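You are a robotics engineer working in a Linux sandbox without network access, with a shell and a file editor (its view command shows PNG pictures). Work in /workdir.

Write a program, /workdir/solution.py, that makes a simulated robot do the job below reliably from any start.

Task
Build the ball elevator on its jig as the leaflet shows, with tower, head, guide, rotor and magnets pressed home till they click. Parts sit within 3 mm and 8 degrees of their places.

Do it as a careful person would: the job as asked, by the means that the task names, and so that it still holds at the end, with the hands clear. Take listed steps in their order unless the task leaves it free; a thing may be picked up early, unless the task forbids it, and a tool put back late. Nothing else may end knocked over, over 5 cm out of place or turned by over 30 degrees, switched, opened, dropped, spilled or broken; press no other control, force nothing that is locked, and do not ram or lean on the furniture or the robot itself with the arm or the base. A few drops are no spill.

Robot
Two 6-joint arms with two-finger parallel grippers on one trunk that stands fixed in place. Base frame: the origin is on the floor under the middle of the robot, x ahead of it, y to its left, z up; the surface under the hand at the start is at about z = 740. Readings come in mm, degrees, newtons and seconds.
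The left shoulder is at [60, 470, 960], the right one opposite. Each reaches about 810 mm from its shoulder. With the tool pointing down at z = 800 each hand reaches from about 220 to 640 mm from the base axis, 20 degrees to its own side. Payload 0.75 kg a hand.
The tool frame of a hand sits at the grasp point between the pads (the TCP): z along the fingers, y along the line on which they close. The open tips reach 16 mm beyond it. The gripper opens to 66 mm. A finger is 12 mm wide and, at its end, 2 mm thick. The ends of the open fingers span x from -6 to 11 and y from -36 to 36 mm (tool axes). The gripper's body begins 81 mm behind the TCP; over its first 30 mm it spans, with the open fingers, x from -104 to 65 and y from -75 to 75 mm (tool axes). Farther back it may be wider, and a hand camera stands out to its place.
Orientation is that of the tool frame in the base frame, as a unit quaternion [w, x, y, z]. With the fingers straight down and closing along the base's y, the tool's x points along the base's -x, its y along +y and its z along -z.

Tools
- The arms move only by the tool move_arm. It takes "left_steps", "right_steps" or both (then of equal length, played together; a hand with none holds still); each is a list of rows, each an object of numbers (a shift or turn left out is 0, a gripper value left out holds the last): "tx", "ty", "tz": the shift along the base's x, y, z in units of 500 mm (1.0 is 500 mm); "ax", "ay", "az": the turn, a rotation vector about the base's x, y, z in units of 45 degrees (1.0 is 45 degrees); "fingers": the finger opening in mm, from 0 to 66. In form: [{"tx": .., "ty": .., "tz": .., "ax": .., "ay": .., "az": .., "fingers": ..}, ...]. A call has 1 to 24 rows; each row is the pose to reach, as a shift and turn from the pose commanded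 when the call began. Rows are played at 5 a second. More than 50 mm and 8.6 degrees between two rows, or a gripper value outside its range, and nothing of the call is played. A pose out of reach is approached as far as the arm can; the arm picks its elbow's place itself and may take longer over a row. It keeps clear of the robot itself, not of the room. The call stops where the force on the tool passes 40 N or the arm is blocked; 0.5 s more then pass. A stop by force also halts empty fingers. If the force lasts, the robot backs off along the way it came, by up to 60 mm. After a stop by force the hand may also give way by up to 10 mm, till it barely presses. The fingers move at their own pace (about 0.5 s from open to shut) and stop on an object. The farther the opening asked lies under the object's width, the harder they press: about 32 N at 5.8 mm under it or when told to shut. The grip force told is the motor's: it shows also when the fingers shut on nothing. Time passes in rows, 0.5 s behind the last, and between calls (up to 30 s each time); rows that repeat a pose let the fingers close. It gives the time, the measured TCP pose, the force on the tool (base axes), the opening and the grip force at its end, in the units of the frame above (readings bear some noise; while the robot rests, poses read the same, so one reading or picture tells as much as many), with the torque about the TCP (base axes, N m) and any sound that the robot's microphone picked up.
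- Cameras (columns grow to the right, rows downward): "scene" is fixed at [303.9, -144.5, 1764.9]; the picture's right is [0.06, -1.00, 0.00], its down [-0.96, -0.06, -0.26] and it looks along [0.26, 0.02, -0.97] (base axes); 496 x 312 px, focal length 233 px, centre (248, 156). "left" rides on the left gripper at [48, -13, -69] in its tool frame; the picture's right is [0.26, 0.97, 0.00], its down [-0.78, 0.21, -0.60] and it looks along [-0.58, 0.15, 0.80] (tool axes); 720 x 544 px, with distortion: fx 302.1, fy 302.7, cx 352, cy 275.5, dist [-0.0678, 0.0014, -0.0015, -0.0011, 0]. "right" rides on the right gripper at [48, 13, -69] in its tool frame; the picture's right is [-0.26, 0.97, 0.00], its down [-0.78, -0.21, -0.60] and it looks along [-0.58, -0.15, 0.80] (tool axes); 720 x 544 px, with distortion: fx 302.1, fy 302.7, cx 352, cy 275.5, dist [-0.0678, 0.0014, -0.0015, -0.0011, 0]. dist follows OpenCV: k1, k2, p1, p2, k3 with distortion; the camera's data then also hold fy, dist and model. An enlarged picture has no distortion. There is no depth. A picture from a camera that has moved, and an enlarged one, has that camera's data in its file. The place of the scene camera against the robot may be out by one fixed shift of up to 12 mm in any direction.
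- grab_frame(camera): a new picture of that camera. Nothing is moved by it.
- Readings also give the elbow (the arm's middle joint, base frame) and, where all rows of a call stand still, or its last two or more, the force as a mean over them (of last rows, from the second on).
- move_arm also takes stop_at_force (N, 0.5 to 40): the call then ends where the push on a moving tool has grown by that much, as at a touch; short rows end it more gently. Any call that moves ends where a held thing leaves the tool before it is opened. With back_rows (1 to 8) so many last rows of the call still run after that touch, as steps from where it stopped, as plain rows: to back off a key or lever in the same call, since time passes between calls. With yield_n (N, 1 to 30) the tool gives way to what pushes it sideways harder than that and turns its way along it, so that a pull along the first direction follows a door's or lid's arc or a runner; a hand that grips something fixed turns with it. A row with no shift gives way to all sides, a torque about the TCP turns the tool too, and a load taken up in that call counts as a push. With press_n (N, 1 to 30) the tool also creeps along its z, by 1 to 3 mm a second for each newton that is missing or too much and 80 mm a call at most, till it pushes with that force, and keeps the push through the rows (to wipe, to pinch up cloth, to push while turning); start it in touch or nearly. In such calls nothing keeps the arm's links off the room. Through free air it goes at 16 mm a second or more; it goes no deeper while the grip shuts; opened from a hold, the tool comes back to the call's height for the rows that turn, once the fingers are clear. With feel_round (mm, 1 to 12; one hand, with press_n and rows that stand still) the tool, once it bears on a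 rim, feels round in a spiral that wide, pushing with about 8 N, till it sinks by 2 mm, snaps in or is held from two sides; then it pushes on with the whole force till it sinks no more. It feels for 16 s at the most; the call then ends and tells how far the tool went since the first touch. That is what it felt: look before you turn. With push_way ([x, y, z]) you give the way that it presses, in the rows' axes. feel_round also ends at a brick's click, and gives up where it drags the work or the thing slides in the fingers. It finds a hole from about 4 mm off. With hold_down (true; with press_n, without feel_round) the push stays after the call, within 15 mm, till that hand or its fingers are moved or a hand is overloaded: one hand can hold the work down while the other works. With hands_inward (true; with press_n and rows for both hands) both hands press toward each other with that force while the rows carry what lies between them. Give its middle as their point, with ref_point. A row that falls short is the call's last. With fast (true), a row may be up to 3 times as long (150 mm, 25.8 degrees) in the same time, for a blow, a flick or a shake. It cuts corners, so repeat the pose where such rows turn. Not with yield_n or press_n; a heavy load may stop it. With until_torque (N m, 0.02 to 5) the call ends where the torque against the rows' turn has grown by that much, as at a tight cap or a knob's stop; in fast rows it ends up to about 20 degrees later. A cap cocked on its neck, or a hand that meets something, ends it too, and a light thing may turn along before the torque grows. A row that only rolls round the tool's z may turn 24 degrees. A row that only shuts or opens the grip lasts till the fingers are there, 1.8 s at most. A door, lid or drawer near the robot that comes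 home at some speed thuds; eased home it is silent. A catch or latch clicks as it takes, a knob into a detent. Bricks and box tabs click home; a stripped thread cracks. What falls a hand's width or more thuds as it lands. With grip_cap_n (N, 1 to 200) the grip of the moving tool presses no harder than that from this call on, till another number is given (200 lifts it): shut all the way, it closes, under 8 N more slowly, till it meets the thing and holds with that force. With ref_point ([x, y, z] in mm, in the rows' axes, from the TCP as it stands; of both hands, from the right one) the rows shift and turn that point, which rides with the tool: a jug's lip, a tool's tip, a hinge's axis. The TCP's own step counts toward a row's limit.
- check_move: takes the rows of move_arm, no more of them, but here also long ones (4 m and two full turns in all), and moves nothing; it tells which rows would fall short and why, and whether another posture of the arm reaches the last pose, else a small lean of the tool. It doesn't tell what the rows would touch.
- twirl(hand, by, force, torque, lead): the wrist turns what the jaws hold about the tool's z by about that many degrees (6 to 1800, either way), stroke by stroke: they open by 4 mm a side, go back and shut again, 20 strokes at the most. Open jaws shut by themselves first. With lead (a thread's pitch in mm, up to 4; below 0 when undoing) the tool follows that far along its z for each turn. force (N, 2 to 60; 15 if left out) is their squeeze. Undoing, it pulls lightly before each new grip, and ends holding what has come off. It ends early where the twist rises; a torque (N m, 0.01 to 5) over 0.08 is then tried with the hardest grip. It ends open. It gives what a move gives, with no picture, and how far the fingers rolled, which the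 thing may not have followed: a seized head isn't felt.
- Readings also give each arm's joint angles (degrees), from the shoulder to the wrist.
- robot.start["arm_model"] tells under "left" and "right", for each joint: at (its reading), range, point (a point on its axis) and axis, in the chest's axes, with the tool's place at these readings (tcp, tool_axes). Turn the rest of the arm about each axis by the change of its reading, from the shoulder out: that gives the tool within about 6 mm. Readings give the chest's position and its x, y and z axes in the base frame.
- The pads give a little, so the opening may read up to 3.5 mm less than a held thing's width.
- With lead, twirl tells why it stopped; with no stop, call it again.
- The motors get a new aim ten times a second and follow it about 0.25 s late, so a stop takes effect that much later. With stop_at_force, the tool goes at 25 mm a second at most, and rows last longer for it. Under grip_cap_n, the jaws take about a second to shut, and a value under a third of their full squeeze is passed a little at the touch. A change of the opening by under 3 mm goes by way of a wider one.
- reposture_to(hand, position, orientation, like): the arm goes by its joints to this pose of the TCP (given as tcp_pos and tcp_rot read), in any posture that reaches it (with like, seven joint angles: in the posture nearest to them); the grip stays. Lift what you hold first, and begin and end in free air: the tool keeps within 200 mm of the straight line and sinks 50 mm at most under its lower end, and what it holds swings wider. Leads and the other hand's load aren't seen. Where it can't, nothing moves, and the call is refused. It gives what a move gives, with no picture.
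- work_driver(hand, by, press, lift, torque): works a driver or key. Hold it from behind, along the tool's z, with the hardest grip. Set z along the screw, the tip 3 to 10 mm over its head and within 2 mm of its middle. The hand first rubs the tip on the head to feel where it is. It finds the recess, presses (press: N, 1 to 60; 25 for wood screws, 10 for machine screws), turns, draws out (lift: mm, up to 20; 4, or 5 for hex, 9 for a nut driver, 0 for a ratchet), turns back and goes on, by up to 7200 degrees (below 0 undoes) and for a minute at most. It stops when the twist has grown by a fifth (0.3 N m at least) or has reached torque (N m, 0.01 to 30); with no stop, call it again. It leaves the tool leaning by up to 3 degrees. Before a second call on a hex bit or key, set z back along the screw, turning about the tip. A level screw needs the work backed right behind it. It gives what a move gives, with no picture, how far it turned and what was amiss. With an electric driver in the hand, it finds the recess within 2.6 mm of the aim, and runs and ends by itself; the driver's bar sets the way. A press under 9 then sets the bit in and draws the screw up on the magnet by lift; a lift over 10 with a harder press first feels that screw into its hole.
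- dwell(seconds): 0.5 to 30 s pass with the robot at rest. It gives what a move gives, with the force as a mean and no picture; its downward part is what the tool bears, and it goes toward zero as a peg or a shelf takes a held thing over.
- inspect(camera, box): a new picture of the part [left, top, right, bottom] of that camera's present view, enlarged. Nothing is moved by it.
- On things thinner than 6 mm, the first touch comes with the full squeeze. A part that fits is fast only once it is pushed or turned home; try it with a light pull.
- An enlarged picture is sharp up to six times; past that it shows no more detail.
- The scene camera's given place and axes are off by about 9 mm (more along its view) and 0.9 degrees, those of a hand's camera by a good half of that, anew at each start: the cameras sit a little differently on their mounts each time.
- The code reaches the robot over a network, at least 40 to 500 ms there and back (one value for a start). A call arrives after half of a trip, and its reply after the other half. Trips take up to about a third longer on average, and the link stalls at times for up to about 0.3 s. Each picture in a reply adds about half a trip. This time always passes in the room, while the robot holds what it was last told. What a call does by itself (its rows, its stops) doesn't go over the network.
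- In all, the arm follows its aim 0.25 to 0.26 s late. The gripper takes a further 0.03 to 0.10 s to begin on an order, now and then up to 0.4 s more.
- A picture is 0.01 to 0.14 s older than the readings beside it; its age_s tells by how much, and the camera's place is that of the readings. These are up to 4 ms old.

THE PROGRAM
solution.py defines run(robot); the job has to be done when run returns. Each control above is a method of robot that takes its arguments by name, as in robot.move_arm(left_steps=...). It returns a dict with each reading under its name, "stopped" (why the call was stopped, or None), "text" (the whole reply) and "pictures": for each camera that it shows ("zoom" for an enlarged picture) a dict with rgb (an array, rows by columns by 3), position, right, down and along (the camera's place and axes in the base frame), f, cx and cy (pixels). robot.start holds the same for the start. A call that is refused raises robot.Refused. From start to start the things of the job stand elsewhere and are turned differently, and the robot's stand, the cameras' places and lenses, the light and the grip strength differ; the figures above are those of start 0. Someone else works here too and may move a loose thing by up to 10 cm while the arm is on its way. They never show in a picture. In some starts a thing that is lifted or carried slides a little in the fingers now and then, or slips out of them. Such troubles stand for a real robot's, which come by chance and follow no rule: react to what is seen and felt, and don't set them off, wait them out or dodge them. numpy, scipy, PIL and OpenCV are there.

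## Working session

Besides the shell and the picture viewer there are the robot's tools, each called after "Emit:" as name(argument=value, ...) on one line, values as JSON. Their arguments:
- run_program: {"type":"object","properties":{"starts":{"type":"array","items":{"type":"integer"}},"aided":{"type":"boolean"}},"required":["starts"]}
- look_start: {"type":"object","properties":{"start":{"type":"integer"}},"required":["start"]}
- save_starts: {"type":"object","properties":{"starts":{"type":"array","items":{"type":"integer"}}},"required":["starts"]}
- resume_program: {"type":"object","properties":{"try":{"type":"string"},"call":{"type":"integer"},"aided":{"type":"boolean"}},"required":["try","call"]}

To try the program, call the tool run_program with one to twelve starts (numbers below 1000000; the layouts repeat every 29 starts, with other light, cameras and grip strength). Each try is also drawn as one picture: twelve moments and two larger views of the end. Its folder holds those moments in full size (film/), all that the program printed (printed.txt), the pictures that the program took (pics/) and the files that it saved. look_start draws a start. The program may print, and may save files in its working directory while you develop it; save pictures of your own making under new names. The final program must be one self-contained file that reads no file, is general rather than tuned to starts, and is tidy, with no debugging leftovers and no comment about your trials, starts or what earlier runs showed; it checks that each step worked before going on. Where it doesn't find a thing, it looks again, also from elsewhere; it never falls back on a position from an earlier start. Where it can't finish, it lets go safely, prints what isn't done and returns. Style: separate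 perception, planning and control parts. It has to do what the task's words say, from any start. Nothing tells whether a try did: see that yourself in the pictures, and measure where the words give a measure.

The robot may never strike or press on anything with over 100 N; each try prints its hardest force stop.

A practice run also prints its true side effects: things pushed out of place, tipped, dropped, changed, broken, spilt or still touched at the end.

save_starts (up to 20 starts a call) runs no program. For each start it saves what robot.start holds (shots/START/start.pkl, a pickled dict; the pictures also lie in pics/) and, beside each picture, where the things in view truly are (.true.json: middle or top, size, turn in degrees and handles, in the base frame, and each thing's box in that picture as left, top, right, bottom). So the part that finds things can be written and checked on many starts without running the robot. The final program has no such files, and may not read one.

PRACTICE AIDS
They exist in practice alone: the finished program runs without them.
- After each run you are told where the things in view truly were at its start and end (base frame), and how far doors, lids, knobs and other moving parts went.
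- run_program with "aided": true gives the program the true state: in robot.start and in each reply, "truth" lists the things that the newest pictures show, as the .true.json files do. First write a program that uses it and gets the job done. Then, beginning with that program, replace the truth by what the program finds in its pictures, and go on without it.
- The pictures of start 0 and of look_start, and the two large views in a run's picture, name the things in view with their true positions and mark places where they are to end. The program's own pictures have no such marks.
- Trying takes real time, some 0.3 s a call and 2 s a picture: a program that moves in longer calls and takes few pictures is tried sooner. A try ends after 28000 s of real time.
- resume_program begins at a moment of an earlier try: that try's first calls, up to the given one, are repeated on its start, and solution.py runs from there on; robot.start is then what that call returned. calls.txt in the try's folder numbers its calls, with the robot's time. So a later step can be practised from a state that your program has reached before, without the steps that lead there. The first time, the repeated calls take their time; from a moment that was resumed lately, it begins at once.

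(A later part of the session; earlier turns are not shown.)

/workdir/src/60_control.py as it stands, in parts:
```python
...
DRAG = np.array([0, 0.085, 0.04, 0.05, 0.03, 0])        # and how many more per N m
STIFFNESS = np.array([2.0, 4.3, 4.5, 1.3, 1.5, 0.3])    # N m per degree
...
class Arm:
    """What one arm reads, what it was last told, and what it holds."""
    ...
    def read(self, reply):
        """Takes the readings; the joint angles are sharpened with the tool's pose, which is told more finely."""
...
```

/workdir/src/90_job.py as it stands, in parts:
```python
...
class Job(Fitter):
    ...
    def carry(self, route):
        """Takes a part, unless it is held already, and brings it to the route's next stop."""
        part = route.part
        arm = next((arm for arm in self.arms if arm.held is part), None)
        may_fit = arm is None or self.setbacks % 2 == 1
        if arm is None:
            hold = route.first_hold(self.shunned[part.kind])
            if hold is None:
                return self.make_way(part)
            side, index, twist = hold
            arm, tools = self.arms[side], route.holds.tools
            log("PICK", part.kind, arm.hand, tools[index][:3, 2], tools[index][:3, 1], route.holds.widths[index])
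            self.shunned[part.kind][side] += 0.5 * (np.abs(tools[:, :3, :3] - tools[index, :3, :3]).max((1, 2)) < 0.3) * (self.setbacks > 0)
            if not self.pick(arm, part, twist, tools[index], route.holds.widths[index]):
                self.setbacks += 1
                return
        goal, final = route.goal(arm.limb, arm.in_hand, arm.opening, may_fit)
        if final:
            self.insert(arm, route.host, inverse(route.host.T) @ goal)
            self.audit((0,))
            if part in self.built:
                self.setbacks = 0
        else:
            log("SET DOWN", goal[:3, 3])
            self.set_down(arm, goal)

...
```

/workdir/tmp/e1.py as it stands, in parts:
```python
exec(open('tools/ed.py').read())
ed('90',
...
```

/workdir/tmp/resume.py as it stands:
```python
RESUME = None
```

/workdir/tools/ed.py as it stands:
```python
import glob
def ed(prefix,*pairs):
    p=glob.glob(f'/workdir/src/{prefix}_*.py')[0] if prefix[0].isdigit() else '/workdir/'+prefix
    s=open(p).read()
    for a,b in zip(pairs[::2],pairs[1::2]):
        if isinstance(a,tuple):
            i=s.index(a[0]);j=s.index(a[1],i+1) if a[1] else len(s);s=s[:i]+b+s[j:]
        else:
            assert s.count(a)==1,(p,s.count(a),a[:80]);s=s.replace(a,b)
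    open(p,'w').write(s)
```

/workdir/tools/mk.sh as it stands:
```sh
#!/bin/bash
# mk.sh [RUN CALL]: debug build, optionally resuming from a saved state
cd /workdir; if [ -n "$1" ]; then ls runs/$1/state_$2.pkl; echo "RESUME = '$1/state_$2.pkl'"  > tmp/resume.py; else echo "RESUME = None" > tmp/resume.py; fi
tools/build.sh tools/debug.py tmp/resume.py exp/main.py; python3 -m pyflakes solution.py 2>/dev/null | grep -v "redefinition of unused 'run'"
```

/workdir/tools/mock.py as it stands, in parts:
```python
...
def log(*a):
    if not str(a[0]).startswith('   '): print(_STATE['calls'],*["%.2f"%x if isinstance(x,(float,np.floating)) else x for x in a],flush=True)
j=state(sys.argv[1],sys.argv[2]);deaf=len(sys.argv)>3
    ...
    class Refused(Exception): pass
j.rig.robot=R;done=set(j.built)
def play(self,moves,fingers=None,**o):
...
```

```bash
cd /workdir; export OMP_NUM_THREADS=1; sed -i "s/if not str(a\[0\]).startswith('   '): print/if not str(a[0]).startswith('   ') or a[0] in os.environ.get('SHOW','').split(','): print/" tools/mock.py; SHOW="   route,   gripped" timeout 40 python3 tools/mock.py 045_start4 414 | cut -c1-150 | head -24; cut -c1-100 tmp/m1.txt
```

```text
0    route tower 2.17 1.28 0.00 best [1.2  1.21] [0. 0.]
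0 PICK tower right [-0.64  0.   -0.77] [0. 1. 0.] 42
12    gripped tower 41 42 [ 1.24 -1.02 -2.05  0.22 -0.04  0.07]
13 SET DOWN [286.75 -52.05 754.52]
22    route foot 4.00 2.28 inf best [ inf 2.28] [1.4  1.34]
22 PICK foot right [ 0.    0.5  -0.87] [-1.  0.  0.] 13.20
34    gripped foot 12.20 13.20 [-2.47  0.39 -4.45 -0.18 -0.07  0.04]
35 SET DOWN [ 375. -225.  744.]
44    route foot 1.89 0.54 1.34 best [ inf 0.51] [1.4  1.34]
44 PICK foot right [ 0.17  0.   -0.98] [ 0. -1.  0.] 58.00
56    gripped foot 57.00 58.00 [-1.69  0.32 -5.49 -0.13 -0.66 -0.04]
57 SET DOWN [ 375. -225.  744.]
66    route foot 1.89 0.53 1.36 best [ inf 0.51] [1.4  1.34]
66 PICK foot right [ 0.17  0.   -0.98] [0. 1. 0.] 58.00
78    gripped foot 57.00 58.00 [-0.55 -0.99 -3.99  0.33  0.2  -0.05]
79 SET DOWN [ 375. -225.  744.]
88    route foot 2.37 1.03 1.34 best [ inf 0.57] [1.4  1.34]
88 PICK foot right [ 0.17  0.   -0.98] [ 0. -1.  0.] 58.00
100    gripped foot 57.00 58.00 [ 0.44  0.85 -4.03 -0.32 -0.19 -0.04]
101 SET DOWN [ 375. -225.  744.]
110    route foot 2.39 1.03 1.36 best [ inf 0.57] [1.4  1.34]
110 PICK foot right [ 0.17  0.   -0.98] [0. 1. 0.] 58.00
122    gripped foot 57.00 58.00 [-0.39 -0.9  -4.06  0.33  0.2  -0.03]
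123 SET DOWN [ 375. -225.  744.]
0 PICK rotor left [ 0.   -0.34 -0.94] [-1.  0.  0.] 15.70
12 STEADY head 1.20 [-0.34  0.   -0.94] [-3.   4.  51.5]
31 FED rotor [-1.5 -5.  11.8 -0.3  0.1  0.5] 7 4
39 FED rotor [-1.7 -5.9 11.4 -0.3  0.1  0.5] 7 4
47 FED rotor [-1.6 -5.8 11.1 -0.3  0.1  0.4] 7 4
55 FED rotor [-1.5 -5.7 10.9 -0.3  0.1  0.4] 7 4
63 FED rotor [-1.5 -5.6 10.7 -0.3  0.1  0.4] 7 4
71 FED rotor [-1.4 -5.6 10.6 -0.3  0.   0.4] 7 4
79 FED rotor [-1.3 -5.5 10.4 -0.3  0.   0.3] 7 4
87 FED rotor [-1.3 -5.5 10.3 -0.3  0.   0.3] 7 4
Starting a step over: the rotor didn't go in
93 SETBACK the rotor didn't go in
97 audit 3 mot 90 z0.0 0.0/0 gui 90 z0.0 0.0/0 foo 90 z0.0 0.0/0 tow 90 z0.0 0.0/0 hea 90 z0.0 0.0/0
100 STEADY head 1.19 [-0.34  0.   -0.94] [-3.   4.  51.5]
119 FED rotor [-1.3 -5.5 10.1 -0.4  0.   0.3] 7 4
127 FED rotor [-1.1 -5.6  9.9 -0.4  0.   0.3] 7 4
135 FED rotor [-1.1 -5.6  9.9 -0.4  0.   0.3] 7 4
143 FED rotor [-1.1 -5.7  9.9 -0.4  0.   0.3] 7 4
151 FED rotor [-1.1 -5.7  9.9 -0.4  0.   0.3] 7 4
159 FED rotor [-1.1 -5.7  9.9 -0.4  0.   0.3] 7 4
167 FED rotor [-1.1 -5.7  9.8 -0.4  0.   0.3] 7 4
175 FED rotor [-1.1 -5.7  9.8 -0.4 -0.   0.2] 7 4
Starting a step over: the rotor didn't go in
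181 SETBACK the rotor didn't go in
185 audit 3 mot 90 z0.0 0.0/0 gui 90 z0.0 0.0/0 foo 90 z0.0 0.0/0 tow 90 z0.0 0.0/0 hea 90 z0.0 0.0/
185 SET DOWN [339.1  184.78 744.  ]
194 PICK rotor left [-0.17  0.3  -0.94] [0.87 0.5  0.  ] 15.70
210 STEADY head 1.19 [-0.34  0.   -0.94] [-3.   4.  51.5]
229 FED rotor [-4.2  3.8  9.8  0.2  0.3  0.3] 7 4
237 FED rotor [-4.3  3.8  9.7  0.2  0.3  0.3] 7 4
245 FED rotor [-4.3  3.8  9.7  0.2  0.3  0.3] 7 4
253 FED rotor [-4.3  3.8  9.7  0.2  0.3  0.3] 7 4
261 FED rotor [-4.3  3.8  9.7  0.2  0.3  0.3] 7 4
269 FED rotor [-4.3  3.8  9.7  0.2  0.3  0.3] 7 4
277 FED rotor [-4.3  3.7  9.7  0.2  0.3  0.3] 7 4
285 FED rotor [-4.3  3.7  9.7  0.2  0.3  0.2] 7 4
Starting a step over: the rotor didn't go in
291 SETBACK the rotor didn't go in
295 audit 3 mot 90 z0.0 0.0/0 gui 90 z0.0 0.0/0 foo 90 z0.0 0.0/0 tow 90 z0.0 0.0/0 hea 90 z0.0 0.0/
298 STEADY head 1.19 [-0.34  0.   -0.94] [-3.   4.  51.5]
317 FED rotor [-4.3  3.8  9.7  0.2  0.3  0.3] 7 4
325 FED rotor [-4.3  3.8  9.7  0.2  0.3  0.2] 7 4
333 FED rotor [-4.3  3.8  9.7  0.2  0.3  0.2] 7 4
341 FED rotor [-4.3  3.8  9.7  0.2  0.3  0.2] 7 4
349 FED rotor [-4.3  3.8  9.7  0.2  0.3  0.2] 7 4
357 FED rotor [-4.3  3.8  9.7  0.2  0.3  0.2] 7 4
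365 FED rotor [-4.3  3.7  9.7  0.2  0.3  0.2] 7 4
373 FED rotor [-4.3  3.7  9.7  0.2  0.3  0.2] 7 4
Starting a step over: the rotor didn't go in
379 SETBACK the rotor didn't go in
383 audit 3 mot 90 z0.0 0.0/0 gui 90 z0.0 0.0/0 foo 90 z0.0 0.0/0 tow 90 z0.0 0.0/0 hea 90 z0.0 0.0/
383 SET DOWN [354.1  199.78 744.  ]
392 PICK rotor left [-0.25  0.43 -0.87] [-0.87 -0.5   0.  ] 15.70
408 STEADY head 1.19 [-0.34  0.   -0.94] [-3.   4.  51.5]
427 FED rotor [-4.   4.  10.   0.2  0.3  0.2] 7 4
435 FED rotor [-4.2  3.8  9.7  0.2  0.3  0.2] 7 4
443 FED rotor [-4.2  3.8  9.8  0.2  0.3  0.2] 7 4
451 FED rotor [-4.2  3.8  9.7  0.2  0.3  0.2] 7 4
459 FED rotor [-4.2  3.8  9.7  0.2  0.3  0.2] 7 4
467 FED rotor [-4.2  3.8  9.7  0.2  0.3  0.2] 7 4
475 FED rotor [-4.2  3.8  9.7  0.2  0.3  0.2] 7 4
483 FED rotor [-4.2  3.8  9.7  0.2  0.3  0.2] 7 4
Starting a step over: the rotor didn't go in
489 SETBACK the rotor didn't go in
493 audit 3 mot 90 z0.0 0.0/0 gui 90 z0.0 0.0/0 foo 90 z0.0 0.0/0 tow 90 z0.0 0.0/0 hea 90 z0.0 0.0/
496 STEADY head 1.19 [-0.34  0.   -0.94] [-3.   4.  51.5]
515 FED rotor [-4.2  3.8  9.7  0.2  0.3  0.2] 7 4
523 FED rotor [-4.2  3.8  9.7  0.2  0.3  0.2] 7 4
531 FED rotor [-4.2  3.8  9.7  0.2  0.3  0.2] 7 4
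539 FED rotor [-4.2  3.8  9.7  0.2  0.3  0.2] 7 4
547 FED rotor [-4.2  3.8  9.7  0.2  0.3  0.2] 7 4
555 FED rotor [-4.2  3.8  9.7  0.2  0.3  0.2] 7 4
563 FED rotor [-4.2  3.8  9.7  0.2  0.3  0.2] 7 4
571 FED rotor [-4.2  3.7  9.7  0.2  0.3  0.2] 7 4
Starting a step over: the rotor didn't go in
577 SETBACK the rotor didn't go in
581 audit 3 mot 90 z0.0 0.0/0 gui 90 z0.0 0.0/0 foo 90 z0.0 0.0/0 tow 90 z0.0 0.0/0 hea 90 z0.0 0.0/
581 SET DOWN [354.1  199.78 744.  ]
590 PICK rotor left [ 0.   -0.34 -0.94] [-1.  0.  0.] 15.70
606 STEADY head 1.19 [-0.34  0.   -0.94] [-3.   4.  51.5]
625 FED rotor [-1.2 -5.7  9.9 -0.4  0.   0.3] 7 4
633 FED rotor [-1.1 -5.8  9.8 -0.4  0.   0.3] 7 4
641 FED rotor [-1.1 -5.8  9.8 -0.4  0.   0.2] 7 4
649 FED rotor [-1.1 -5.8  9.8 -0.4  0.   0.2] 7 4
657 FED rotor [-1.1 -5.8  9.8 -0.4  0.   0.2] 7 4
665 FED rotor [-1.  -5.8  9.8 -0.4  0.   0.2] 7 4
673 FED rotor [-1.  -5.8  9.8 -0.4  0.   0.2] 7 4
681 FED rotor [-1.  -5.8  9.8 -0.4 -0.   0.2] 7 4
Starting a step over: the rotor didn't go in
687 SETBACK the rotor didn't go in
691 audit 3 mot 90 z0.0 0.0/0 gui 90 z0.0 0.0/0 foo 90 z0.0 0.0/0 tow 90 z0.0 0.0/0 hea 90 z0.0 0.0/
694 STEADY head 1.19 [-0.34  0.   -0.94] [-3.   4.  51.5]
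713 FED rotor [-1.1 -5.8  9.8 -0.4  0.   0.2] 7 4
721 FED rotor [-1.1 -5.8  9.8 -0.4  0.   0.2] 7 4
729 FED rotor [-1.1 -5.8  9.8 -0.4  0.   0.2] 7 4
737 FED rotor [-1.1 -5.8  9.8 -0.4 -0.   0.2] 7 4
745 FED rotor [-1.1 -5.8  9.8 -0.4 -0.   0.2] 7 4
753 FED rotor [-1.  -5.8  9.8 -0.4 -0.   0.2] 7 4
761 FED rotor [-1.  -5.8  9.8 -0.4 -0.   0.2] 7 4
769 FED rotor [-1.  -5.8  9.8 -0.4 -0.   0.2] 7 4
Starting a step over: the rotor didn't go in
775 SETBACK the rotor didn't go in
779 audit 3 mot 90 z0.0 0.0/0 gui 90 z0.0 0.0/0 foo 90 z0.0 0.0/0 tow 90 z0.0 0.0/0 hea 90 z0.0 0.0/
779 SET DOWN [339.1  184.78 744.  ]
788 PICK rotor left [ 0.09 -0.15 -0.98] [-0.87 -0.5   0.  ] 15.70
804 STEADY head 1.19 [-0.34  0.   -0.94] [-3.   4.  51.5]
823 FED rotor [ 5.4  1.7  9.8  0.1 -0.3  0.4] 7 4
831 FED rotor [ 5.4  1.7  9.8  0.1 -0.3  0.4] 7 4
839 FED rotor [ 5.3  1.7  9.8  0.1 -0.2  0.4] 7 4
847 FED rotor [ 5.3  1.7  9.7  0.1 -0.2  0.4] 7 4
855 FED rotor [ 5.2  1.8  9.7  0.1 -0.2  0.4] 7 4
863 FED rotor [ 5.2  1.8  9.7  0.1 -0.2  0.4] 7 4
871 FED rotor [ 5.2  1.8  9.7  0.1 -0.2  0.4] 7 4
879 FED rotor [ 5.2  1.8  9.7  0.1 -0.2  0.4] 7 4
Starting a step over: the rotor didn't go in
885 SETBACK the rotor didn't go in
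889 audit 3 mot 90 z0.0 0.0/0 gui 90 z0.0 0.0/0 foo 90 z0.0 0.0/0 tow 90 z0.0 0.0/0 hea 90 z0.0 0.0/
892 STEADY head 1.19 [-0.34  0.   -0.94] [-3.   4.  51.5]
911 FED rotor [ 5.2  1.8  9.7  0.1 -0.2  0.4] 7 4
919 FED rotor [ 5.2  1.8  9.7  0.1 -0.2  0.4] 7 4
927 FED rotor [ 5.2  1.8  9.7  0.1 -0.2  0.4] 7 4
935 FED rotor [ 5.1  1.8  9.7  0.1 -0.2  0.4] 7 4
943 FED rotor [ 5.1  1.8  9.7  0.1 -0.2  0.4] 7 4
951 FED rotor [ 5.1  1.8  9.7  0.1 -0.2  0.4] 7 4
959 FED rotor [ 5.1  1.8  9.7  0.1 -0.2  0.4] 7 4
967 FED rotor [ 5.1  1.8  9.7  0.1 -0.2  0.4] 7 4
Starting a step over: the rotor didn't go in
973 SETBACK the rotor didn't go in
977 audit 3 mot 90 z0.0 0.0/0 gui 90 z0.0 0.0/0 foo 90 z0.0 0.0/0 tow 90 z0.0 0.0/0 hea 90 z0.0 0.0/
977 SET DOWN [354.1  199.78 744.  ]
986 PICK rotor left [ 0.   -0.5  -0.87] [1. 0. 0.] 15.70
1002 STEADY head 1.19 [-0.34  0.   -0.94] [-3.   4.  51.5]
1021 FED rotor [-1.2 -5.6 10.  -0.3  0.1  0.3] 7 4
1029 FED rotor [-1.1 -5.6  9.7 -0.3  0.1  0.3] 7 4
1037 FED rotor [-1.1 -5.6  9.7 -0.3  0.   0.3] 7 4
1045 FED rotor [-1.1 -5.6  9.7 -0.3  0.   0.3] 7 4
1053 FED rotor [-1.1 -5.6  9.7 -0.3  0.   0.2] 7 4
1061 FED rotor [-1.1 -5.6  9.7 -0.3  0.   0.2] 7 4
1069 FED rotor [-1.1 -5.6  9.7 -0.3  0.   0.2] 7 4
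1077 FED rotor [-1.1 -5.6  9.7 -0.3  0.   0.2] 7 4
Starting a step over: the rotor didn't go in
1083 SETBACK the rotor didn't go in
Traceback (most recent call last):
  File "/workdir/tools/mock.py", line 36, in <module>
    try: j.build()
         ~~~~~~~^^
  File "/workdir/src/90_job.py", line 33, in build
    raise Setback("too many steps had to be done over")
Setback: too many steps had to be done over
['1 rotor not in', '3 magnet not in']Traceback (most recent call last):
  File "/workdir/tools/mock.py", line 36, in <module>
    try: j.build()
         ~~~~~~~^^
  File "/workdir/src/90_job.py", line 24, in build
    self.advance()
    ~~~~~~~~~~~~^^
  File "/workdir/src/90_job.py", line 48, in advance
    self.bring(*steps[0])
    ~~~~~~~~~~^^^^^^^^^^^
  File "/workdir/src/90_job.py", line 91, in bring
    self.carry(Route(self.limbs, part, self.lying, host, seat, self.fees(kind)))
    ~~~~~~~~~~^^^^^^^^^^^^^^^^^^^^^^^^^^^^^^^^^^^^^^^^^^^^^^^^^^^^^^^^^^^^^^^^^^
  File "/workdir/src/90_job.py", line 118, in carry
    log("SET DOWN", goal[:3, 3])
    ~~~^^^^^^^^^^^^^^^^^^^^^^^^^
  File "/workdir/tools/mock.py", line 7, in log
    if not str(a[0]).startswith('   ') or a[0] in os.environ.get('SHOW','').split(','): print(_STATE['calls'],*["%.2f"%x if isinstance(x,(float,np.floating)) else x for x in a],flush=True)
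                                                                                        ~~~~~^^^^^^^^^^^^^^^^^^^^^^^^^^^^^^^^^^^^^^^^^^^^^^^^^^^^^^^^^^^^^^^^^^^^^^^^^^^^^^^^^^^^^^^^^^^^^^^
BrokenPipeError: [Errno 32] Broken pipe
Exception ignored on flushing sys.stdout:
BrokenPipeError: [Errno 32] Broken pipe
```

```bash
cd /workdir; export OMP_NUM_THREADS=1; python3 - <<'EOF'
exec(open('tools/ed.py').read())
ed('90','''            self.shunned[part.kind][side] += 0.5 * (np.abs(tools[:, :3, :3] - tools[index, :3, :3]).max((1, 2)) < 0.3) * (self.setbacks > 0)
''','''            alike = np.abs(tools[:, :3, :3] - tools[index, :3, :3]).max((1, 2)) < 0.3
            self.shunned[part.kind][side, alike] += 0.5 if self.setbacks else 0.1
''','''                self.setbacks = 0
''','''                self.setbacks, self.shunned[part.kind][:] = 0, 0
''')
ed('tools/mock.py','''j.rig.robot=R;''','''STICK*=0;DRAG*=0;STIFFNESS*=1e3;Arm.learn=lambda *a:None
for a in j.arms: a.stick*=0
j.rig.robot=R;''')
EOF
(timeout 200 python3 tools/mock.py 045_start8 608 deaf > tmp/m1.txt 2>&1 &) ; timeout 200 python3 tools/mock.py 045_start4 414 > tmp/m2.txt 2>&1; sleep 5; grep -v audit tmp/m1.txt | cut -c1-90 | head -36; echo;  grep -v audit tmp/m2.txt | cut -c1-90 | head -40
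```

```text
14 FED guide [ 0.   0.  -4.9  0.  -0.  -0.1] 6 4
27 FED guide [ 0.   0.  -4.9  0.  -0.  -0.1] 6 4
40 FED guide [ 0.   0.  -4.9  0.  -0.  -0.1] 6 4
53 FED guide [ 0.   0.  -4.9  0.  -0.  -0.1] 6 4
66 FED guide [ 0.   0.  -4.9  0.  -0.  -0.1] 6 4
79 FED guide [ 0.   0.  -4.9  0.  -0.  -0.1] 6 4
92 FED guide [ 0.   0.  -4.9  0.  -0.  -0.1] 6 4
105 FED guide [ 0.   0.  -4.9  0.  -0.  -0.1] 6 4
Starting a step over: the guide didn't go in
108 SETBACK the guide didn't go in
Traceback (most recent call last):
  File "/workdir/tools/mock.py", line 38, in <module>
    try: j.build()
         ~~~~~~~^^
  File "/workdir/src/90_job.py", line 24, in build
    self.advance()
    ~~~~~~~~~~~~^^
  File "/workdir/src/90_job.py", line 42, in advance
    self.recover()
    ~~~~~~~~~~~~^^
  File "/workdir/src/90_job.py", line 220, in recover
    self.search_near(part.centre)
    ~~~~~~~~~~~~~~~~^^^^^^^^^^^^^
  File "/workdir/src/70_bench.py", line 193, in search_near
    self.follow_clues([self.view(arm, place, 165, self.towards(arm, place, 68, aside), 300
    ~~~~~~~~~~~~~~~~~^^^^^^^^^^^^^^^^^^^^^^^^^^^^^^^^^^^^^^^^^^^^^^^^^^^^^^^^^^^^^^^^^^^^^
  File "/workdir/src/70_bench.py", line 210, in follow_clues
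    clues, puzzles = Clues(views, self.lying), []
                     ~~~~~^^^^^^^^^^^^^^^^^^^
  File "/workdir/src/40_finding.py", line 184, in __init__
    gx, gy = (np.take_along_axis(g, np.hypot(*view.slopes(0)).argmax(-1)[..., None], -1)[.
                                                                                          
AttributeError: 'NoneType' object has no attribute 'slopes'
['1 guide not in', '1 rotor not in', '3 magnet not in']

0 PICK tower right [-0.64  0.   -0.77] [0. 1. 0.] 42
8 SET DOWN [286.75 -52.05 754.52]
22 PICK foot right [ 0.    0.5  -0.87] [-1.  0.  0.] 13.20
30 SET DOWN [ 375. -225.  744.]
44 PICK foot right [ 0.17  0.   -0.98] [ 0. -1.  0.] 58.00
64 FED foot [-0.  0. -5. -0.  0. -0.] 0 0
69 PICK tower right [-1.  0.  0.] [ 0. -1.  0.] 42
77 SET DOWN [300.   -86.5  754.52]
91 PICK tower left [-0.87  0.   -0.5 ] [0. 1. 0.] 42
110 FED tower [ 0.   0.   1.3 -0.  -0.  -0. ] 1 0
114 PICK cover right [ 0.98  0.   -0.17] [0. 1. 0.] 25.90
141 FED cover [-0.   0.  -5.2  0.   0.   0. ] 1 0
146 PICK motor right [ 0.34  0.   -0.94] [ 0. -1.  0.] 16.00
168 FED motor [-0.   0.  -4.9 -0.   0.  -0. ] 1 0
172 PICK head right [ 0.34  0.   -0.94] [0. 1. 0.] 40.15
190 FED head [-0.  -0.   0.8 -0.   0.  -0. ] 2 0
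194 PICK guide left [-0.34  0.   -0.94] [ 0. -1.  0.] 13.30
212 FED guide [-0.  -0.   1.1 -0.  -0.   0.1] 3 0
216 PICK rotor left [ 0.   -0.34 -0.94] [-1.  0.  0.] 15.70
224 SET DOWN [ 303.2 -105.   740. ]
238 PICK rotor right [-0.25  0.43 -0.87] [0.87 0.5  0.  ] 15.70
250 STEADY head 1.20 [-0.34  0.   -0.94] [-3.   4.  51.5]
266 FED rotor [ 0.   0.   0.5  0.   0.  -0. ] 4 0
272 PICK magnet left [ 0.34  0.   -0.94] [0. 1. 0.] 10
280 SET DOWN [270.   0. 740.]
294 PICK magnet right [-0.34  0.   -0.94] [0. 1. 0.] 10
306 STEADY head 1.20 [-0.34  0.   -0.94] [-3.   4.  51.5]
320 FED magnet [-0.   0.   1.2 -0.   0.  -0. ] 5 0
326 PICK magnet left [ 0.5   0.   -0.87] [0. 1. 0.] 10
334 SET DOWN [270.   0. 740.]
348 PICK magnet right [-0.17  0.   -0.98] [0. 1. 0.] 10
360 STEADY head 1.20 [-0.34  0.   -0.94] [-3.   4.  51.5]
374 FED magnet [-0.   0.   1.2 -0.   0.  -0. ] 6 0
380 PICK magnet left [-0.17  0.   -0.98] [0. 1. 0.] 10
388 SET DOWN [270.   0. 740.]
402 PICK magnet right [-0.34  0.   -0.94] [0. 1. 0.] 10
414 STEADY head 1.20 [-0.34  0.   -0.94] [-3.   4.  51.5]
428 FED magnet [-0.   0.   1.2  0.   0.  -0. ] 7 0
[]
```

```bash
cd /workdir; export OMP_NUM_THREADS=1; sed -i 's/^try: j.build()/j.rig.pops+=deaf;j.pressed.clear()\ntry: j.build()/' tools/mock.py; timeout 200 python3 tools/mock.py 045_start8 1213 deaf 2>&1 | grep -v audit | cut -c1-90 | head -30; sed -i 's/^LIMIT = .*/LIMIT = [2700, 2900]   # robot seconds, real seconds/' tools/debug.py; tools/mk.sh; python3 -m pyflakes solution.py; rm -rf tmp/src_046; cp -r src tmp/src_046
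```

```text
5 PRESS head [1.32 1.19]
20 PRESS guide [0.82 0.64]
37 PRESS rotor [2.38 3.07]
37 STEADY head 1.19 [-0.34  0.   -0.94] [-3.   4.  51.5]
66 PRESS magnet [2.1 4.7]
66 STEADY head 1.19 [-0.34  0.   -0.94] [-3.   4.  51.5]
96 PRESS magnet [2.04  inf]
96 STEADY head 1.19 [-0.34  0.   -0.94] [-3.   4.  51.5]
126 PRESS magnet [2.02 2.51]
126 STEADY head 1.19 [-0.34  0.   -0.94] [-3.   4.  51.5]
[]
3217 solution.py
python3.13: No module named pyflakes
```

```bash
cd /workdir; python3 tools/final.py tmp/final_test.py 2>&1 | tail -8
```

```text
unused local calibrate {'support'}
unused: {'run'} set()
3120 lines; longest 143
```

Emit:
run_program(starts=[3,4,6,9,10,11,13,15,18,1,2,16])

```text
start 3: the program ran to its end; ended at 1789 s after 996 calls; force stops 0; side effects: none; picture: runs/046_start3/film.png
truly, at the start (base frame, mm): elevator jig middle [523.0, 2.0, 747.0], turned -133.0 degrees; elevator foot middle [308.0, -53.0, 747.0], turned 71.0 degrees; motor cover middle [671.0, -326.0, 745.0], turned -99.0 degrees; gear motor middle [487.0, -237.0, 752.0], turned -30.0 degrees; elevator tower middle [389.0, -174.0, 780.0], turned 143.0 degrees; chute head middle [612.0, -185.0, 772.0], turned -109.0 degrees; curved ball guide middle [436.0, 196.0, 753.0], turned 7.0 degrees; three-armed rotor middle [327.0, 87.0, 751.0], turned 165.0 degrees; rod magnet middle [439.0, 254.0, 751.0], turned 170.0 degrees; rod magnet middle [363.0, 209.0, 751.0], turned -11.0 degrees; rotor parts tray middle [426.0, 258.0, 746.0], turned -90.0 degrees; elevator parts tray middle [435.0, -240.0, 749.0], turned -90.0 degrees
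truly, at the end (base frame, mm): elevator jig middle [419.0, -33.0, 747.0], turned -96.0 degrees; elevator foot middle [419.0, -33.0, 756.0], turned -96.0 degrees; motor cover middle [415.0, -69.0, 823.0], turned -96.0 degrees; gear motor middle [418.0, -42.0, 826.0], turned 83.0 degrees; elevator tower middle [417.0, -55.0, 790.0], turned -96.0 degrees; chute head middle [419.0, -48.0, 851.0], turned -96.0 degrees; curved ball guide middle [423.0, -32.0, 885.0], turned -95.0 degrees; three-armed rotor middle [410.0, -17.0, 831.0], turned -7.0 degrees; rod magnet middle [380.0, -14.0, 848.0], turned 174.0 degrees; rod magnet middle [461.0, -22.0, 849.0], turned -5.0 degrees; rotor parts tray middle [426.0, 258.0, 746.0], turned -90.0 degrees; elevator parts tray middle [435.0, -240.0, 749.0], turned -90.0 degrees
Starting a step over: the magnet has turned in the fingers
[] 1 setbacks; cpu 154 MB 224 real 1797

start 4: the program ran to its end; ended at 2701 s after 1517 calls; force stops 1, the hardest at 40 N; side effects: tall magnet2 is still touched; picture: runs/046_start4/film.png
truly, at the start (base frame, mm): elevator jig middle [329.0, -53.0, 747.0], turned 108.0 degrees; elevator foot middle [584.0, -60.0, 747.0], turned -107.0 degrees; motor cover middle [393.0, -463.0, 745.0], turned 67.0 degrees; gear motor middle [474.0, -272.0, 752.0], turned -29.0 degrees; elevator tower middle [493.0, -113.0, 776.0], turned 130.0 degrees; chute head middle [572.0, -168.0, 772.0], turned 28.0 degrees; curved ball guide middle [613.0, 312.0, 753.0], turned 114.0 degrees; three-armed rotor middle [392.0, 245.0, 755.0], turned -157.0 degrees; rod magnet middle [589.0, 136.0, 747.0], turned 30.0 degrees; rod magnet middle [436.0, 53.0, 747.0], turned 139.0 degrees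; rod magnet middle [566.0, 70.0, 747.0], turned 21.0 degrees; rotor parts tray middle [390.0, 190.0, 746.0], turned -95.0 degrees; elevator parts tray middle [423.0, -277.0, 749.0], turned -88.0 degrees
truly, at the end (base frame, mm): elevator jig middle [329.0, -53.0, 747.0], turned 108.0 degrees; elevator foot middle [329.0, -52.0, 756.0], turned 108.0 degrees; motor cover middle [318.0, -18.0, 823.0], turned 108.0 degrees; gear motor middle [326.0, -44.0, 826.0], turned -70.0 degrees; elevator tower middle [322.0, -32.0, 790.0], turned 108.0 degrees; chute head middle [323.0, -39.0, 851.0], turned 107.0 degrees; curved ball guide middle [325.0, -56.0, 885.0], turned 107.0 degrees; three-armed rotor middle [344.0, -64.0, 831.0], turned -163.0 degrees; rod magnet middle [333.0, -63.0, 778.0], turned -156.0 degrees; rod magnet middle [369.0, -220.0, 752.0], turned -30.0 degrees; rod magnet middle [372.0, -54.0, 848.0], turned -161.0 degrees; elevator parts tray middle [422.0, -278.0, 749.0], turned -88.0 degrees; rotor parts tray middle [390.0, 190.0, 746.0], turned -95.0 degrees
Starting a step over: the magnet has turned in the fingers
Starting a step over: the elevator isn't where it was
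Starting a step over: stopped in row 5 (right hand): the force on the tool passed its limit at 40 N (the readings are from after the stop); the commanded pose is now the measured one
Starting a step over: a catch has let go
Starting a step over: a catch has let go
Starting a step over: a catch has let go
['3 magnet not in'] 6 setbacks; cpu 293 MB 260 real 2727

start 6: the program ran to its end; ended at 2702 s after 1563 calls; force stops 0; side effects: none; picture: runs/046_start6/film.png
truly, at the start (base frame, mm): elevator jig middle [544.0, 32.0, 747.0], turned 2.0 degrees; elevator foot middle [461.0, -397.0, 747.0], turned 31.0 degrees; motor cover middle [445.0, -234.0, 749.0], turned 145.0 degrees; gear motor middle [478.0, -211.0, 752.0], turned -30.0 degrees; elevator tower middle [576.0, -102.0, 776.0], turned -111.0 degrees; chute head middle [351.0, -49.0, 772.0], turned 125.0 degrees; curved ball guide middle [308.0, 33.0, 753.0], turned -167.0 degrees; three-armed rotor middle [597.0, 365.0, 751.0], turned -92.0 degrees; rod magnet middle [417.0, 186.0, 751.0], turned -102.0 degrees; rod magnet middle [469.0, 234.0, 751.0], turned -107.0 degrees; rod magnet middle [535.0, 292.0, 751.0], turned -159.0 degrees; rotor parts tray middle [431.0, 251.0, 746.0], turned -93.0 degrees; elevator parts tray middle [427.0, -214.0, 749.0], turned -89.0 degrees
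truly, at the end (base frame, mm): elevator jig middle [462.0, 21.0, 747.0], turned 79.0 degrees; elevator foot middle [462.0, 21.0, 756.0], turned 79.0 degrees; motor cover middle [469.0, 56.0, 823.0], turned 77.0 degrees; gear motor middle [463.0, 29.0, 826.0], turned 169.0 degrees; elevator tower middle [466.0, 42.0, 790.0], turned 77.0 degrees; chute head middle [463.0, 36.0, 851.0], turned 77.0 degrees; curved ball guide middle [457.0, 21.0, 885.0], turned 78.0 degrees; three-armed rotor middle [470.0, -3.0, 770.0], turned -172.0 degrees; rod magnet middle [241.0, 178.0, 745.0], turned -37.0 degrees; rod magnet middle [378.0, -209.0, 751.0], turned -60.0 degrees; rod magnet middle [505.0, 1.0, 763.0], turned 2.0 degrees; elevator parts tray middle [428.0, -212.0, 749.0], turned -90.0 degrees; rotor parts tray middle [431.0, 251.0, 746.0], turned -93.0 degrees
Starting a step over: a catch has let go
Starting a step over: a catch has let go
['1 rotor not in', '3 magnet not in'] 2 setbacks; cpu 220 MB 260 real 2779

start 9: the program ran to its end; ended at 2704 s after 1634 calls; force stops 0; side effects: none; picture: runs/046_start9/film.png
truly, at the start (base frame, mm): elevator jig middle [527.0, 19.0, 747.0], turned -164.0 degrees; elevator foot middle [589.0, -385.0, 747.0], turned 77.0 degrees; motor cover middle [546.0, -93.0, 745.0], turned -103.0 degrees; gear motor middle [487.0, -237.0, 752.0], turned -31.0 degrees; elevator tower middle [438.0, -379.0, 776.0], turned 63.0 degrees; chute head middle [364.0, -275.0, 776.0], turned 22.0 degrees; curved ball guide middle [677.0, 301.0, 753.0], turned 75.0 degrees; three-armed rotor middle [458.0, 263.0, 755.0], turned 83.0 degrees; rod magnet middle [550.0, 150.0, 747.0], turned 116.0 degrees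; rod magnet middle [411.0, 102.0, 745.0], turned 5.0 degrees; rod magnet middle [366.0, -8.0, 747.0], turned 116.0 degrees; rotor parts tray middle [435.0, 230.0, 746.0], turned -90.0 degrees; elevator parts tray middle [435.0, -240.0, 749.0], turned -90.0 degrees
truly, at the end (base frame, mm): elevator jig middle [440.0, 2.0, 747.0], turned -93.0 degrees; elevator foot middle [440.0, 2.0, 756.0], turned -93.0 degrees; motor cover middle [439.0, -34.0, 823.0], turned -92.0 degrees; gear motor middle [439.0, -7.0, 826.0], turned 89.0 degrees; elevator tower middle [439.0, -20.0, 790.0], turned -92.0 degrees; chute head middle [441.0, -11.0, 851.0], turned -92.0 degrees; curved ball guide middle [444.0, 7.0, 885.0], turned -92.0 degrees; three-armed rotor middle [440.0, 16.0, 812.0], turned 90.0 degrees; rod magnet middle [440.0, 11.0, 777.0], turned 175.0 degrees; rod magnet middle [400.0, 22.0, 846.0], turned 32.0 degrees; rod magnet middle [374.0, 227.0, 751.0], turned -180.0 degrees; rotor parts tray middle [436.0, 229.0, 746.0], turned -90.0 degrees; elevator parts tray middle [435.0, -240.0, 749.0], turned -90.0 degrees; ball elevator leaflet middle [784.0, -32.0, 873.0], turned -99.0 degrees
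Starting a step over: stopped in row 1 (right hand): the held thing left the tool; the commanded pose is now the measured one
Starting a step over: stopped in row 10 (right hand): the held thing left the tool; the commanded pose is now the measured one
Starting a step over: a catch has let go
Starting a step over: the cover can't be found
Starting a step over: a catch has let go
Starting a step over: a catch has let go
['2 magnet not in', 'the head is out of its seat'] 6 setbacks; cpu 243 MB 301 real 2721

start 10: the program ran to its end; ended at 2704 s after 1528 calls; force stops 0; side effects: tall magnet3 is still touched; picture: runs/046_start10/film.png
truly, at the start (base frame, mm): elevator jig middle [468.0, -75.0, 747.0], turned -153.0 degrees; elevator foot middle [434.0, -292.0, 751.0], turned -57.0 degrees; motor cover middle [342.0, -405.0, 745.0], turned 84.0 degrees; gear motor middle [537.0, -287.0, 752.0], turned -31.0 degrees; elevator tower middle [610.0, -395.0, 776.0], turned -132.0 degrees; chute head middle [635.0, -72.0, 772.0], turned -31.0 degrees; curved ball guide middle [543.0, 396.0, 753.0], turned -84.0 degrees; three-armed rotor middle [474.0, 233.0, 755.0], turned -52.0 degrees; rod magnet middle [655.0, 242.0, 747.0], turned 136.0 degrees; rod magnet middle [669.0, 283.0, 747.0], turned -72.0 degrees; rod magnet middle [338.0, 169.0, 747.0], turned -141.0 degrees; rotor parts tray middle [483.0, 170.0, 746.0], turned -93.0 degrees; elevator parts tray middle [485.0, -290.0, 749.0], turned -90.0 degrees
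truly, at the end (base frame, mm): elevator jig middle [409.0, -61.0, 747.0], turned -89.0 degrees; elevator foot middle [410.0, -61.0, 756.0], turned -89.0 degrees; motor cover middle [410.0, -97.0, 823.0], turned -89.0 degrees; gear motor middle [410.0, -69.0, 826.0], turned -27.0 degrees; elevator tower middle [410.0, -82.0, 790.0], turned -89.0 degrees; chute head middle [411.0, -76.0, 851.0], turned -88.0 degrees; curved ball guide middle [414.0, -60.0, 886.0], turned -88.0 degrees; three-armed rotor middle [357.0, 398.0, 1079.0], turned -68.0 degrees; rod magnet middle [408.0, 381.0, 1080.0], turned 9.0 degrees; rod magnet middle [333.0, 350.0, 1076.0], turned -171.0 degrees; rod magnet middle [343.0, 431.0, 1078.0], turned -173.0 degrees; rotor parts tray middle [483.0, 170.0, 746.0], turned -93.0 degrees; ball elevator leaflet middle [869.0, -7.0, 873.0], turned -101.0 degrees; elevator parts tray middle [484.0, -290.0, 749.0], turned -90.0 degrees
Starting a step over: a catch has let go
Starting a step over: the elevator isn't where it was
Starting a step over: the rotor can't be found
Starting a step over: the rotor can't be found
Starting a step over: the rotor can't be found
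Starting a step over: the rotor can't be found
Starting a step over: the rotor can't be found
['1 rotor not in', '3 magnet not in'] 7 setbacks; cpu 221 MB 215 real 2777

start 11: the program ran to its end; ended at 2702 s after 1586 calls; force stops 0; side effects: none; picture: runs/046_start11/film.png
truly, at the start (base frame, mm): elevator jig middle [539.0, -13.0, 747.0], turned -78.0 degrees; elevator foot middle [371.0, -214.0, 751.0], turned -101.0 degrees; motor cover middle [487.0, -356.0, 747.0], turned 90.0 degrees; gear motor middle [487.0, -237.0, 752.0], turned -31.0 degrees; elevator tower middle [335.0, -94.0, 776.0], turned -106.0 degrees; chute head middle [328.0, -20.0, 772.0], turned 36.0 degrees; curved ball guide middle [397.0, 323.0, 754.0], turned 149.0 degrees; three-armed rotor middle [368.0, 221.0, 755.0], turned -51.0 degrees; rod magnet middle [459.0, 97.0, 747.0], turned -3.0 degrees; rod magnet middle [514.0, 126.0, 745.0], turned -3.0 degrees; rod magnet middle [575.0, 171.0, 747.0], turned 59.0 degrees; rotor parts tray middle [432.0, 251.0, 746.0], turned -86.0 degrees; elevator parts tray middle [435.0, -240.0, 749.0], turned -90.0 degrees
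truly, at the end (base frame, mm): elevator jig middle [459.0, -34.0, 747.0], turned -85.0 degrees; elevator foot middle [459.0, -34.0, 756.0], turned -85.0 degrees; motor cover middle [463.0, -70.0, 823.0], turned -83.0 degrees; gear motor middle [460.0, -42.0, 826.0], turned 97.0 degrees; elevator tower middle [461.0, -56.0, 790.0], turned -84.0 degrees; chute head middle [462.0, -45.0, 852.0], turned -84.0 degrees; curved ball guide middle [463.0, -23.0, 884.0], turned -85.0 degrees; three-armed rotor middle [467.0, -16.0, 828.0], turned -168.0 degrees; rod magnet middle [417.0, -20.0, 845.0], turned -174.0 degrees; rod magnet middle [706.0, 333.0, 745.0], turned 90.0 degrees; rod magnet middle [458.0, -28.0, 776.0], turned -179.0 degrees; elevator parts tray middle [436.0, -238.0, 749.0], turned -90.0 degrees; rotor parts tray middle [438.0, 247.0, 746.0], turned -85.0 degrees; ball elevator leaflet middle [821.0, 85.0, 873.0], turned -84.0 degrees
Starting a step over: a catch has let go
Starting a step over: the magnet has turned in the fingers
Starting a step over: a catch has let go
Starting a step over: the cover can't be found
Starting a step over: stopped in row 6 (left hand): the held thing left the tool; the commanded pose is now the measured one
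['1 cover not in', '1 rotor not in', '3 magnet not in', 'the head is out of its seat'] 5 setbacks; cpu 234 MB 299 real 2793

start 13: the program ran to its end; ended at 1953 s after 1019 calls; force stops 0; side effects: none; picture: runs/046_start13/film.png
truly, at the start (base frame, mm): elevator jig middle [367.0, -54.0, 747.0], turned 29.0 degrees; elevator foot middle [406.0, -275.0, 751.0], turned 5.0 degrees; motor cover middle [352.0, -179.0, 747.0], turned -90.0 degrees; gear motor middle [487.0, -287.0, 752.0], turned -30.0 degrees; elevator tower middle [362.0, -436.0, 776.0], turned -92.0 degrees; chute head middle [437.0, -450.0, 772.0], turned 56.0 degrees; curved ball guide middle [638.0, -87.0, 753.0], turned -79.0 degrees; three-armed rotor middle [384.0, 163.0, 755.0], turned 164.0 degrees; rod magnet middle [636.0, 187.0, 747.0], turned -63.0 degrees; rod magnet middle [534.0, 64.0, 747.0], turned 70.0 degrees; rod magnet middle [511.0, -69.0, 747.0], turned 33.0 degrees; elevator parts tray middle [435.0, -290.0, 749.0], turned -90.0 degrees; rotor parts tray middle [404.0, 215.0, 746.0], turned -101.0 degrees
truly, at the end (base frame, mm): elevator jig middle [366.0, -42.0, 747.0], turned 58.0 degrees; elevator foot middle [366.0, -42.0, 756.0], turned 58.0 degrees; motor cover middle [385.0, -12.0, 823.0], turned 58.0 degrees; gear motor middle [370.0, -35.0, 826.0], turned -124.0 degrees; elevator tower middle [377.0, -24.0, 790.0], turned 58.0 degrees; chute head middle [373.0, -28.0, 851.0], turned 58.0 degrees; curved ball guide middle [362.0, -40.0, 886.0], turned 59.0 degrees; three-armed rotor middle [349.0, -50.0, 831.0], turned -30.0 degrees; rod magnet middle [360.0, -54.0, 778.0], turned -30.0 degrees; rod magnet middle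 [393.0, -76.0, 849.0], turned 145.0 degrees; rod magnet middle [323.0, -34.0, 849.0], turned 150.0 degrees; elevator parts tray middle [444.0, -287.0, 749.0], turned -93.0 degrees; rotor parts tray middle [404.0, 215.0, 746.0], turned -101.0 degrees
[] 0 setbacks; cpu 179 MB 270 real 1824

start 15: the program ran to its end; ended at 1242 s after 819 calls; force stops 0; side effects: none; picture: runs/046_start15/film.png
truly, at the start (base frame, mm): elevator jig middle [464.0, 20.0, 747.0], turned -100.0 degrees; elevator foot middle [410.0, -288.0, 751.0], turned -109.0 degrees; motor cover middle [283.0, -120.0, 745.0], turned 83.0 degrees; gear motor middle [487.0, -237.0, 752.0], turned -31.0 degrees; elevator tower middle [480.0, -389.0, 776.0], turned -148.0 degrees; chute head middle [291.0, -23.0, 772.0], turned 119.0 degrees; curved ball guide middle [526.0, 203.0, 755.0], turned -94.0 degrees; three-armed rotor middle [366.0, 182.0, 755.0], turned 53.0 degrees; rod magnet middle [350.0, 54.0, 747.0], turned 17.0 degrees; rod magnet middle [718.0, 414.0, 747.0], turned -168.0 degrees; rotor parts tray middle [435.0, 230.0, 746.0], turned -90.0 degrees; elevator parts tray middle [435.0, -240.0, 749.0], turned -90.0 degrees
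truly, at the end (base frame, mm): elevator jig middle [464.0, 20.0, 747.0], turned -100.0 degrees; elevator foot middle [464.0, 20.0, 756.0], turned -100.0 degrees; motor cover middle [458.0, -15.0, 823.0], turned -100.0 degrees; gear motor middle [463.0, 11.0, 826.0], turned 77.0 degrees; elevator tower middle [460.0, -1.0, 790.0], turned -100.0 degrees; chute head middle [463.0, 5.0, 851.0], turned -100.0 degrees; curved ball guide middle [468.0, 20.0, 886.0], turned -99.0 degrees; three-armed rotor middle [467.0, 35.0, 814.0], turned 87.0 degrees; rod magnet middle [507.0, 27.0, 849.0], turned 174.0 degrees; rod magnet middle [467.0, 33.0, 778.0], turned -8.0 degrees; elevator parts tray middle [435.0, -240.0, 749.0], turned -90.0 degrees; rotor parts tray middle [435.0, 230.0, 746.0], turned -90.0 degrees
[] 0 setbacks; cpu 118 MB 213 real 1396

start 18: the program ran to its end; ended at 1639 s after 935 calls; force stops 0; side effects: none; picture: runs/046_start18/film.png
truly, at the start (base frame, mm): elevator jig middle [326.0, -190.0, 747.0], turned -53.0 degrees; elevator foot middle [510.0, -220.0, 747.0], turned -87.0 degrees; motor cover middle [523.0, -374.0, 749.0], turned -122.0 degrees; gear motor middle [487.0, -437.0, 752.0], turned -30.0 degrees; elevator tower middle [283.0, -368.0, 776.0], turned -15.0 degrees; chute head middle [390.0, -590.0, 772.0], turned 170.0 degrees; curved ball guide middle [627.0, -95.0, 753.0], turned -172.0 degrees; three-armed rotor middle [400.0, 41.0, 755.0], turned -65.0 degrees; rod magnet middle [502.0, 210.0, 747.0], turned 176.0 degrees; rod magnet middle [462.0, 121.0, 751.0], turned -37.0 degrees; rod magnet middle [643.0, -327.0, 747.0], turned -113.0 degrees; rotor parts tray middle [435.0,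 30.0, 746.0], turned -90.0 degrees; elevator parts tray middle [435.0, -440.0, 749.0], turned -90.0 degrees
truly, at the end (base frame, mm): elevator jig middle [326.0, -190.0, 747.0], turned -53.0 degrees; elevator foot middle [326.0, -190.0, 756.0], turned -53.0 degrees; motor cover middle [348.0, -219.0, 823.0], turned -52.0 degrees; gear motor middle [331.0, -197.0, 826.0], turned 126.0 degrees; elevator tower middle [339.0, -207.0, 790.0], turned -52.0 degrees; chute head middle [337.0, -201.0, 851.0], turned -51.0 degrees; curved ball guide middle [329.0, -187.0, 886.0], turned -51.0 degrees; three-armed rotor middle [308.0, -185.0, 831.0], turned 38.0 degrees; rod magnet middle [348.0, -153.0, 848.0], turned -144.0 degrees; rod magnet middle [318.0, -181.0, 778.0], turned -141.0 degrees; rod magnet middle [285.0, -204.0, 849.0], turned -144.0 degrees; elevator parts tray middle [435.0, -440.0, 749.0], turned -90.0 degrees; black ball middle [517.0, 611.0, 751.0], turned 0.0 degrees; ball rest middle [517.0, 632.0, 744.0], turned 0.0 degrees; black ball middle [517.0, 653.0, 751.0], turned 0.0 degrees
Starting a step over: the elevator can't be held
Starting a step over: the elevator can't be held
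Starting a step over: the elevator can't be held
Starting a step over: the elevator can't be held
[] 4 setbacks; cpu 181 MB 245 real 1718

start 1: the program ran to its end; ended at 1856 s after 1120 calls; force stops 0; side effects: none; picture: runs/046_start1/film.png
truly, at the start (base frame, mm): elevator jig middle [557.0, -22.0, 747.0], turned -21.0 degrees; elevator foot middle [383.0, -233.0, 751.0], turned -80.0 degrees; motor cover middle [644.0, -338.0, 745.0], turned 8.0 degrees; gear motor middle [487.0, -287.0, 752.0], turned -30.0 degrees; elevator tower middle [578.0, -218.0, 776.0], turned 40.0 degrees; chute head middle [403.0, -138.0, 772.0], turned 79.0 degrees; three-armed rotor middle [300.0, 6.0, 751.0], turned -16.0 degrees; rod magnet middle [377.0, 173.0, 751.0], turned -41.0 degrees; rod magnet middle [363.0, 278.0, 751.0], turned -54.0 degrees; rod magnet middle [451.0, 139.0, 751.0], turned 143.0 degrees; elevator parts tray middle [435.0, -290.0, 749.0], turned -90.0 degrees; rotor parts tray middle [435.0, 180.0, 746.0], turned -90.0 degrees
truly, at the end (base frame, mm): elevator jig middle [465.0, -25.0, 747.0], turned -76.0 degrees; elevator foot middle [465.0, -25.0, 756.0], turned -76.0 degrees; motor cover middle [474.0, -60.0, 823.0], turned -75.0 degrees; elevator tower middle [470.0, -46.0, 790.0], turned -75.0 degrees; chute head middle [470.0, -39.0, 851.0], turned -75.0 degrees; curved ball guide middle [469.0, -22.0, 885.0], turned -76.0 degrees; three-armed rotor middle [471.0, -7.0, 831.0], turned -164.0 degrees; rod magnet middle [500.0, 0.0, 848.0], turned -167.0 degrees; rod magnet middle [462.0, -13.0, 778.0], turned 17.0 degrees; rod magnet middle [421.0, -20.0, 848.0], turned -175.0 degrees; elevator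 parts tray middle [435.0, -290.0, 749.0], turned -90.0 degrees
[] 0 setbacks; cpu 154 MB 214 real 1795

start 2: the program ran to its end; ended at 2067 s after 1201 calls; force stops 0; side effects: none; picture: runs/046_start2/film.png
truly, at the start (base frame, mm): elevator jig middle [424.0, -82.0, 747.0], turned 15.0 degrees; elevator foot middle [377.0, -298.0, 751.0], turned -86.0 degrees; motor cover middle [300.0, -192.0, 745.0], turned 56.0 degrees; gear motor middle [487.0, -337.0, 752.0], turned -30.0 degrees; elevator tower middle [581.0, -303.0, 776.0], turned 82.0 degrees; chute head middle [281.0, -359.0, 772.0], turned 6.0 degrees; curved ball guide middle [594.0, -108.0, 753.0], turned -41.0 degrees; three-armed rotor middle [523.0, 390.0, 751.0], turned -109.0 degrees; rod magnet middle [298.0, -34.0, 747.0], turned 41.0 degrees; rod magnet middle [555.0, 1.0, 747.0], turned 95.0 degrees; rod magnet middle [593.0, 36.0, 747.0], turned -62.0 degrees; rotor parts tray middle [412.0, 118.0, 746.0], turned -89.0 degrees; elevator parts tray middle [435.0, -340.0, 749.0], turned -90.0 degrees
truly, at the end (base frame, mm): elevator jig middle [363.0, -114.0, 747.0], turned -54.0 degrees; elevator foot middle [363.0, -115.0, 756.0], turned -54.0 degrees; motor cover middle [384.0, -144.0, 823.0], turned -54.0 degrees; gear motor middle [368.0, -122.0, 826.0], turned 124.0 degrees; elevator tower middle [376.0, -132.0, 790.0], turned -54.0 degrees; chute head middle [373.0, -126.0, 851.0], turned -53.0 degrees; curved ball guide middle [366.0, -111.0, 886.0], turned -53.0 degrees; three-armed rotor middle [346.0, -109.0, 831.0], turned 35.0 degrees; rod magnet middle [387.0, -79.0, 849.0], turned -144.0 degrees; rod magnet middle [321.0, -127.0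, 849.0], turned -145.0 degrees; rod magnet middle [355.0, -104.0, 778.0], turned -142.0 degrees; elevator parts tray middle [435.0, -340.0, 749.0], turned -90.0 degrees
Starting a step over: a catch has let go
[] 1 setbacks; cpu 166 MB 238 real 1979

start 16: the program ran to its end; ended at 1989 s after 1111 calls; force stops 0; side effects: none; picture: runs/046_start16/film.png
truly, at the start (base frame, mm): elevator jig middle [475.0, -5.0, 747.0], turned -90.0 degrees; elevator foot middle [621.0, -74.0, 747.0], turned 179.0 degrees; motor cover middle [389.0, -16.0, 745.0], turned -9.0 degrees; gear motor middle [487.0, -237.0, 752.0], turned -30.0 degrees; elevator tower middle [351.0, -404.0, 776.0], turned -88.0 degrees; chute head middle [405.0, -212.0, 776.0], turned -125.0 degrees; curved ball guide middle [393.0, 217.0, 753.0], turned 136.0 degrees; three-armed rotor middle [619.0, 142.0, 751.0], turned 158.0 degrees; rod magnet middle [316.0, 270.0, 747.0], turned -12.0 degrees; rod magnet middle [637.0, 296.0, 747.0], turned -39.0 degrees; rod magnet middle [491.0, 370.0, 747.0], turned 87.0 degrees; elevator parts tray middle [435.0, -240.0, 749.0], turned -90.0 degrees; rotor parts tray middle [435.0, 230.0, 746.0], turned -90.0 degrees
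truly, at the end (base frame, mm): elevator jig middle [475.0, -5.0, 747.0], turned -90.0 degrees; elevator foot middle [475.0, -5.0, 756.0], turned -90.0 degrees; motor cover middle [475.0, -41.0, 823.0], turned -89.0 degrees; gear motor middle [475.0, -14.0, 826.0], turned 90.0 degrees; elevator tower middle [475.0, -27.0, 790.0], turned -89.0 degrees; chute head middle [476.0, -21.0, 851.0], turned -88.0 degrees; curved ball guide middle [478.0, -5.0, 886.0], turned -87.0 degrees; three-armed rotor middle [475.0, 9.0, 814.0], turned 84.0 degrees; rod magnet middle [475.0, 7.0, 778.0], turned 173.0 degrees; rod magnet middle [516.0, 9.0, 849.0], turned -4.0 degrees; rod magnet middle [434.0, 9.0, 849.0], turned 8.0 degrees; elevator parts tray middle [435.0, -240.0, 749.0], turned -90.0 degrees; rotor parts tray middle [436.0, 230.0, 746.0], turned -90.0 degrees
Starting a step over: a catch has let go
[] 1 setbacks; cpu 168 MB 212 real 1987
```

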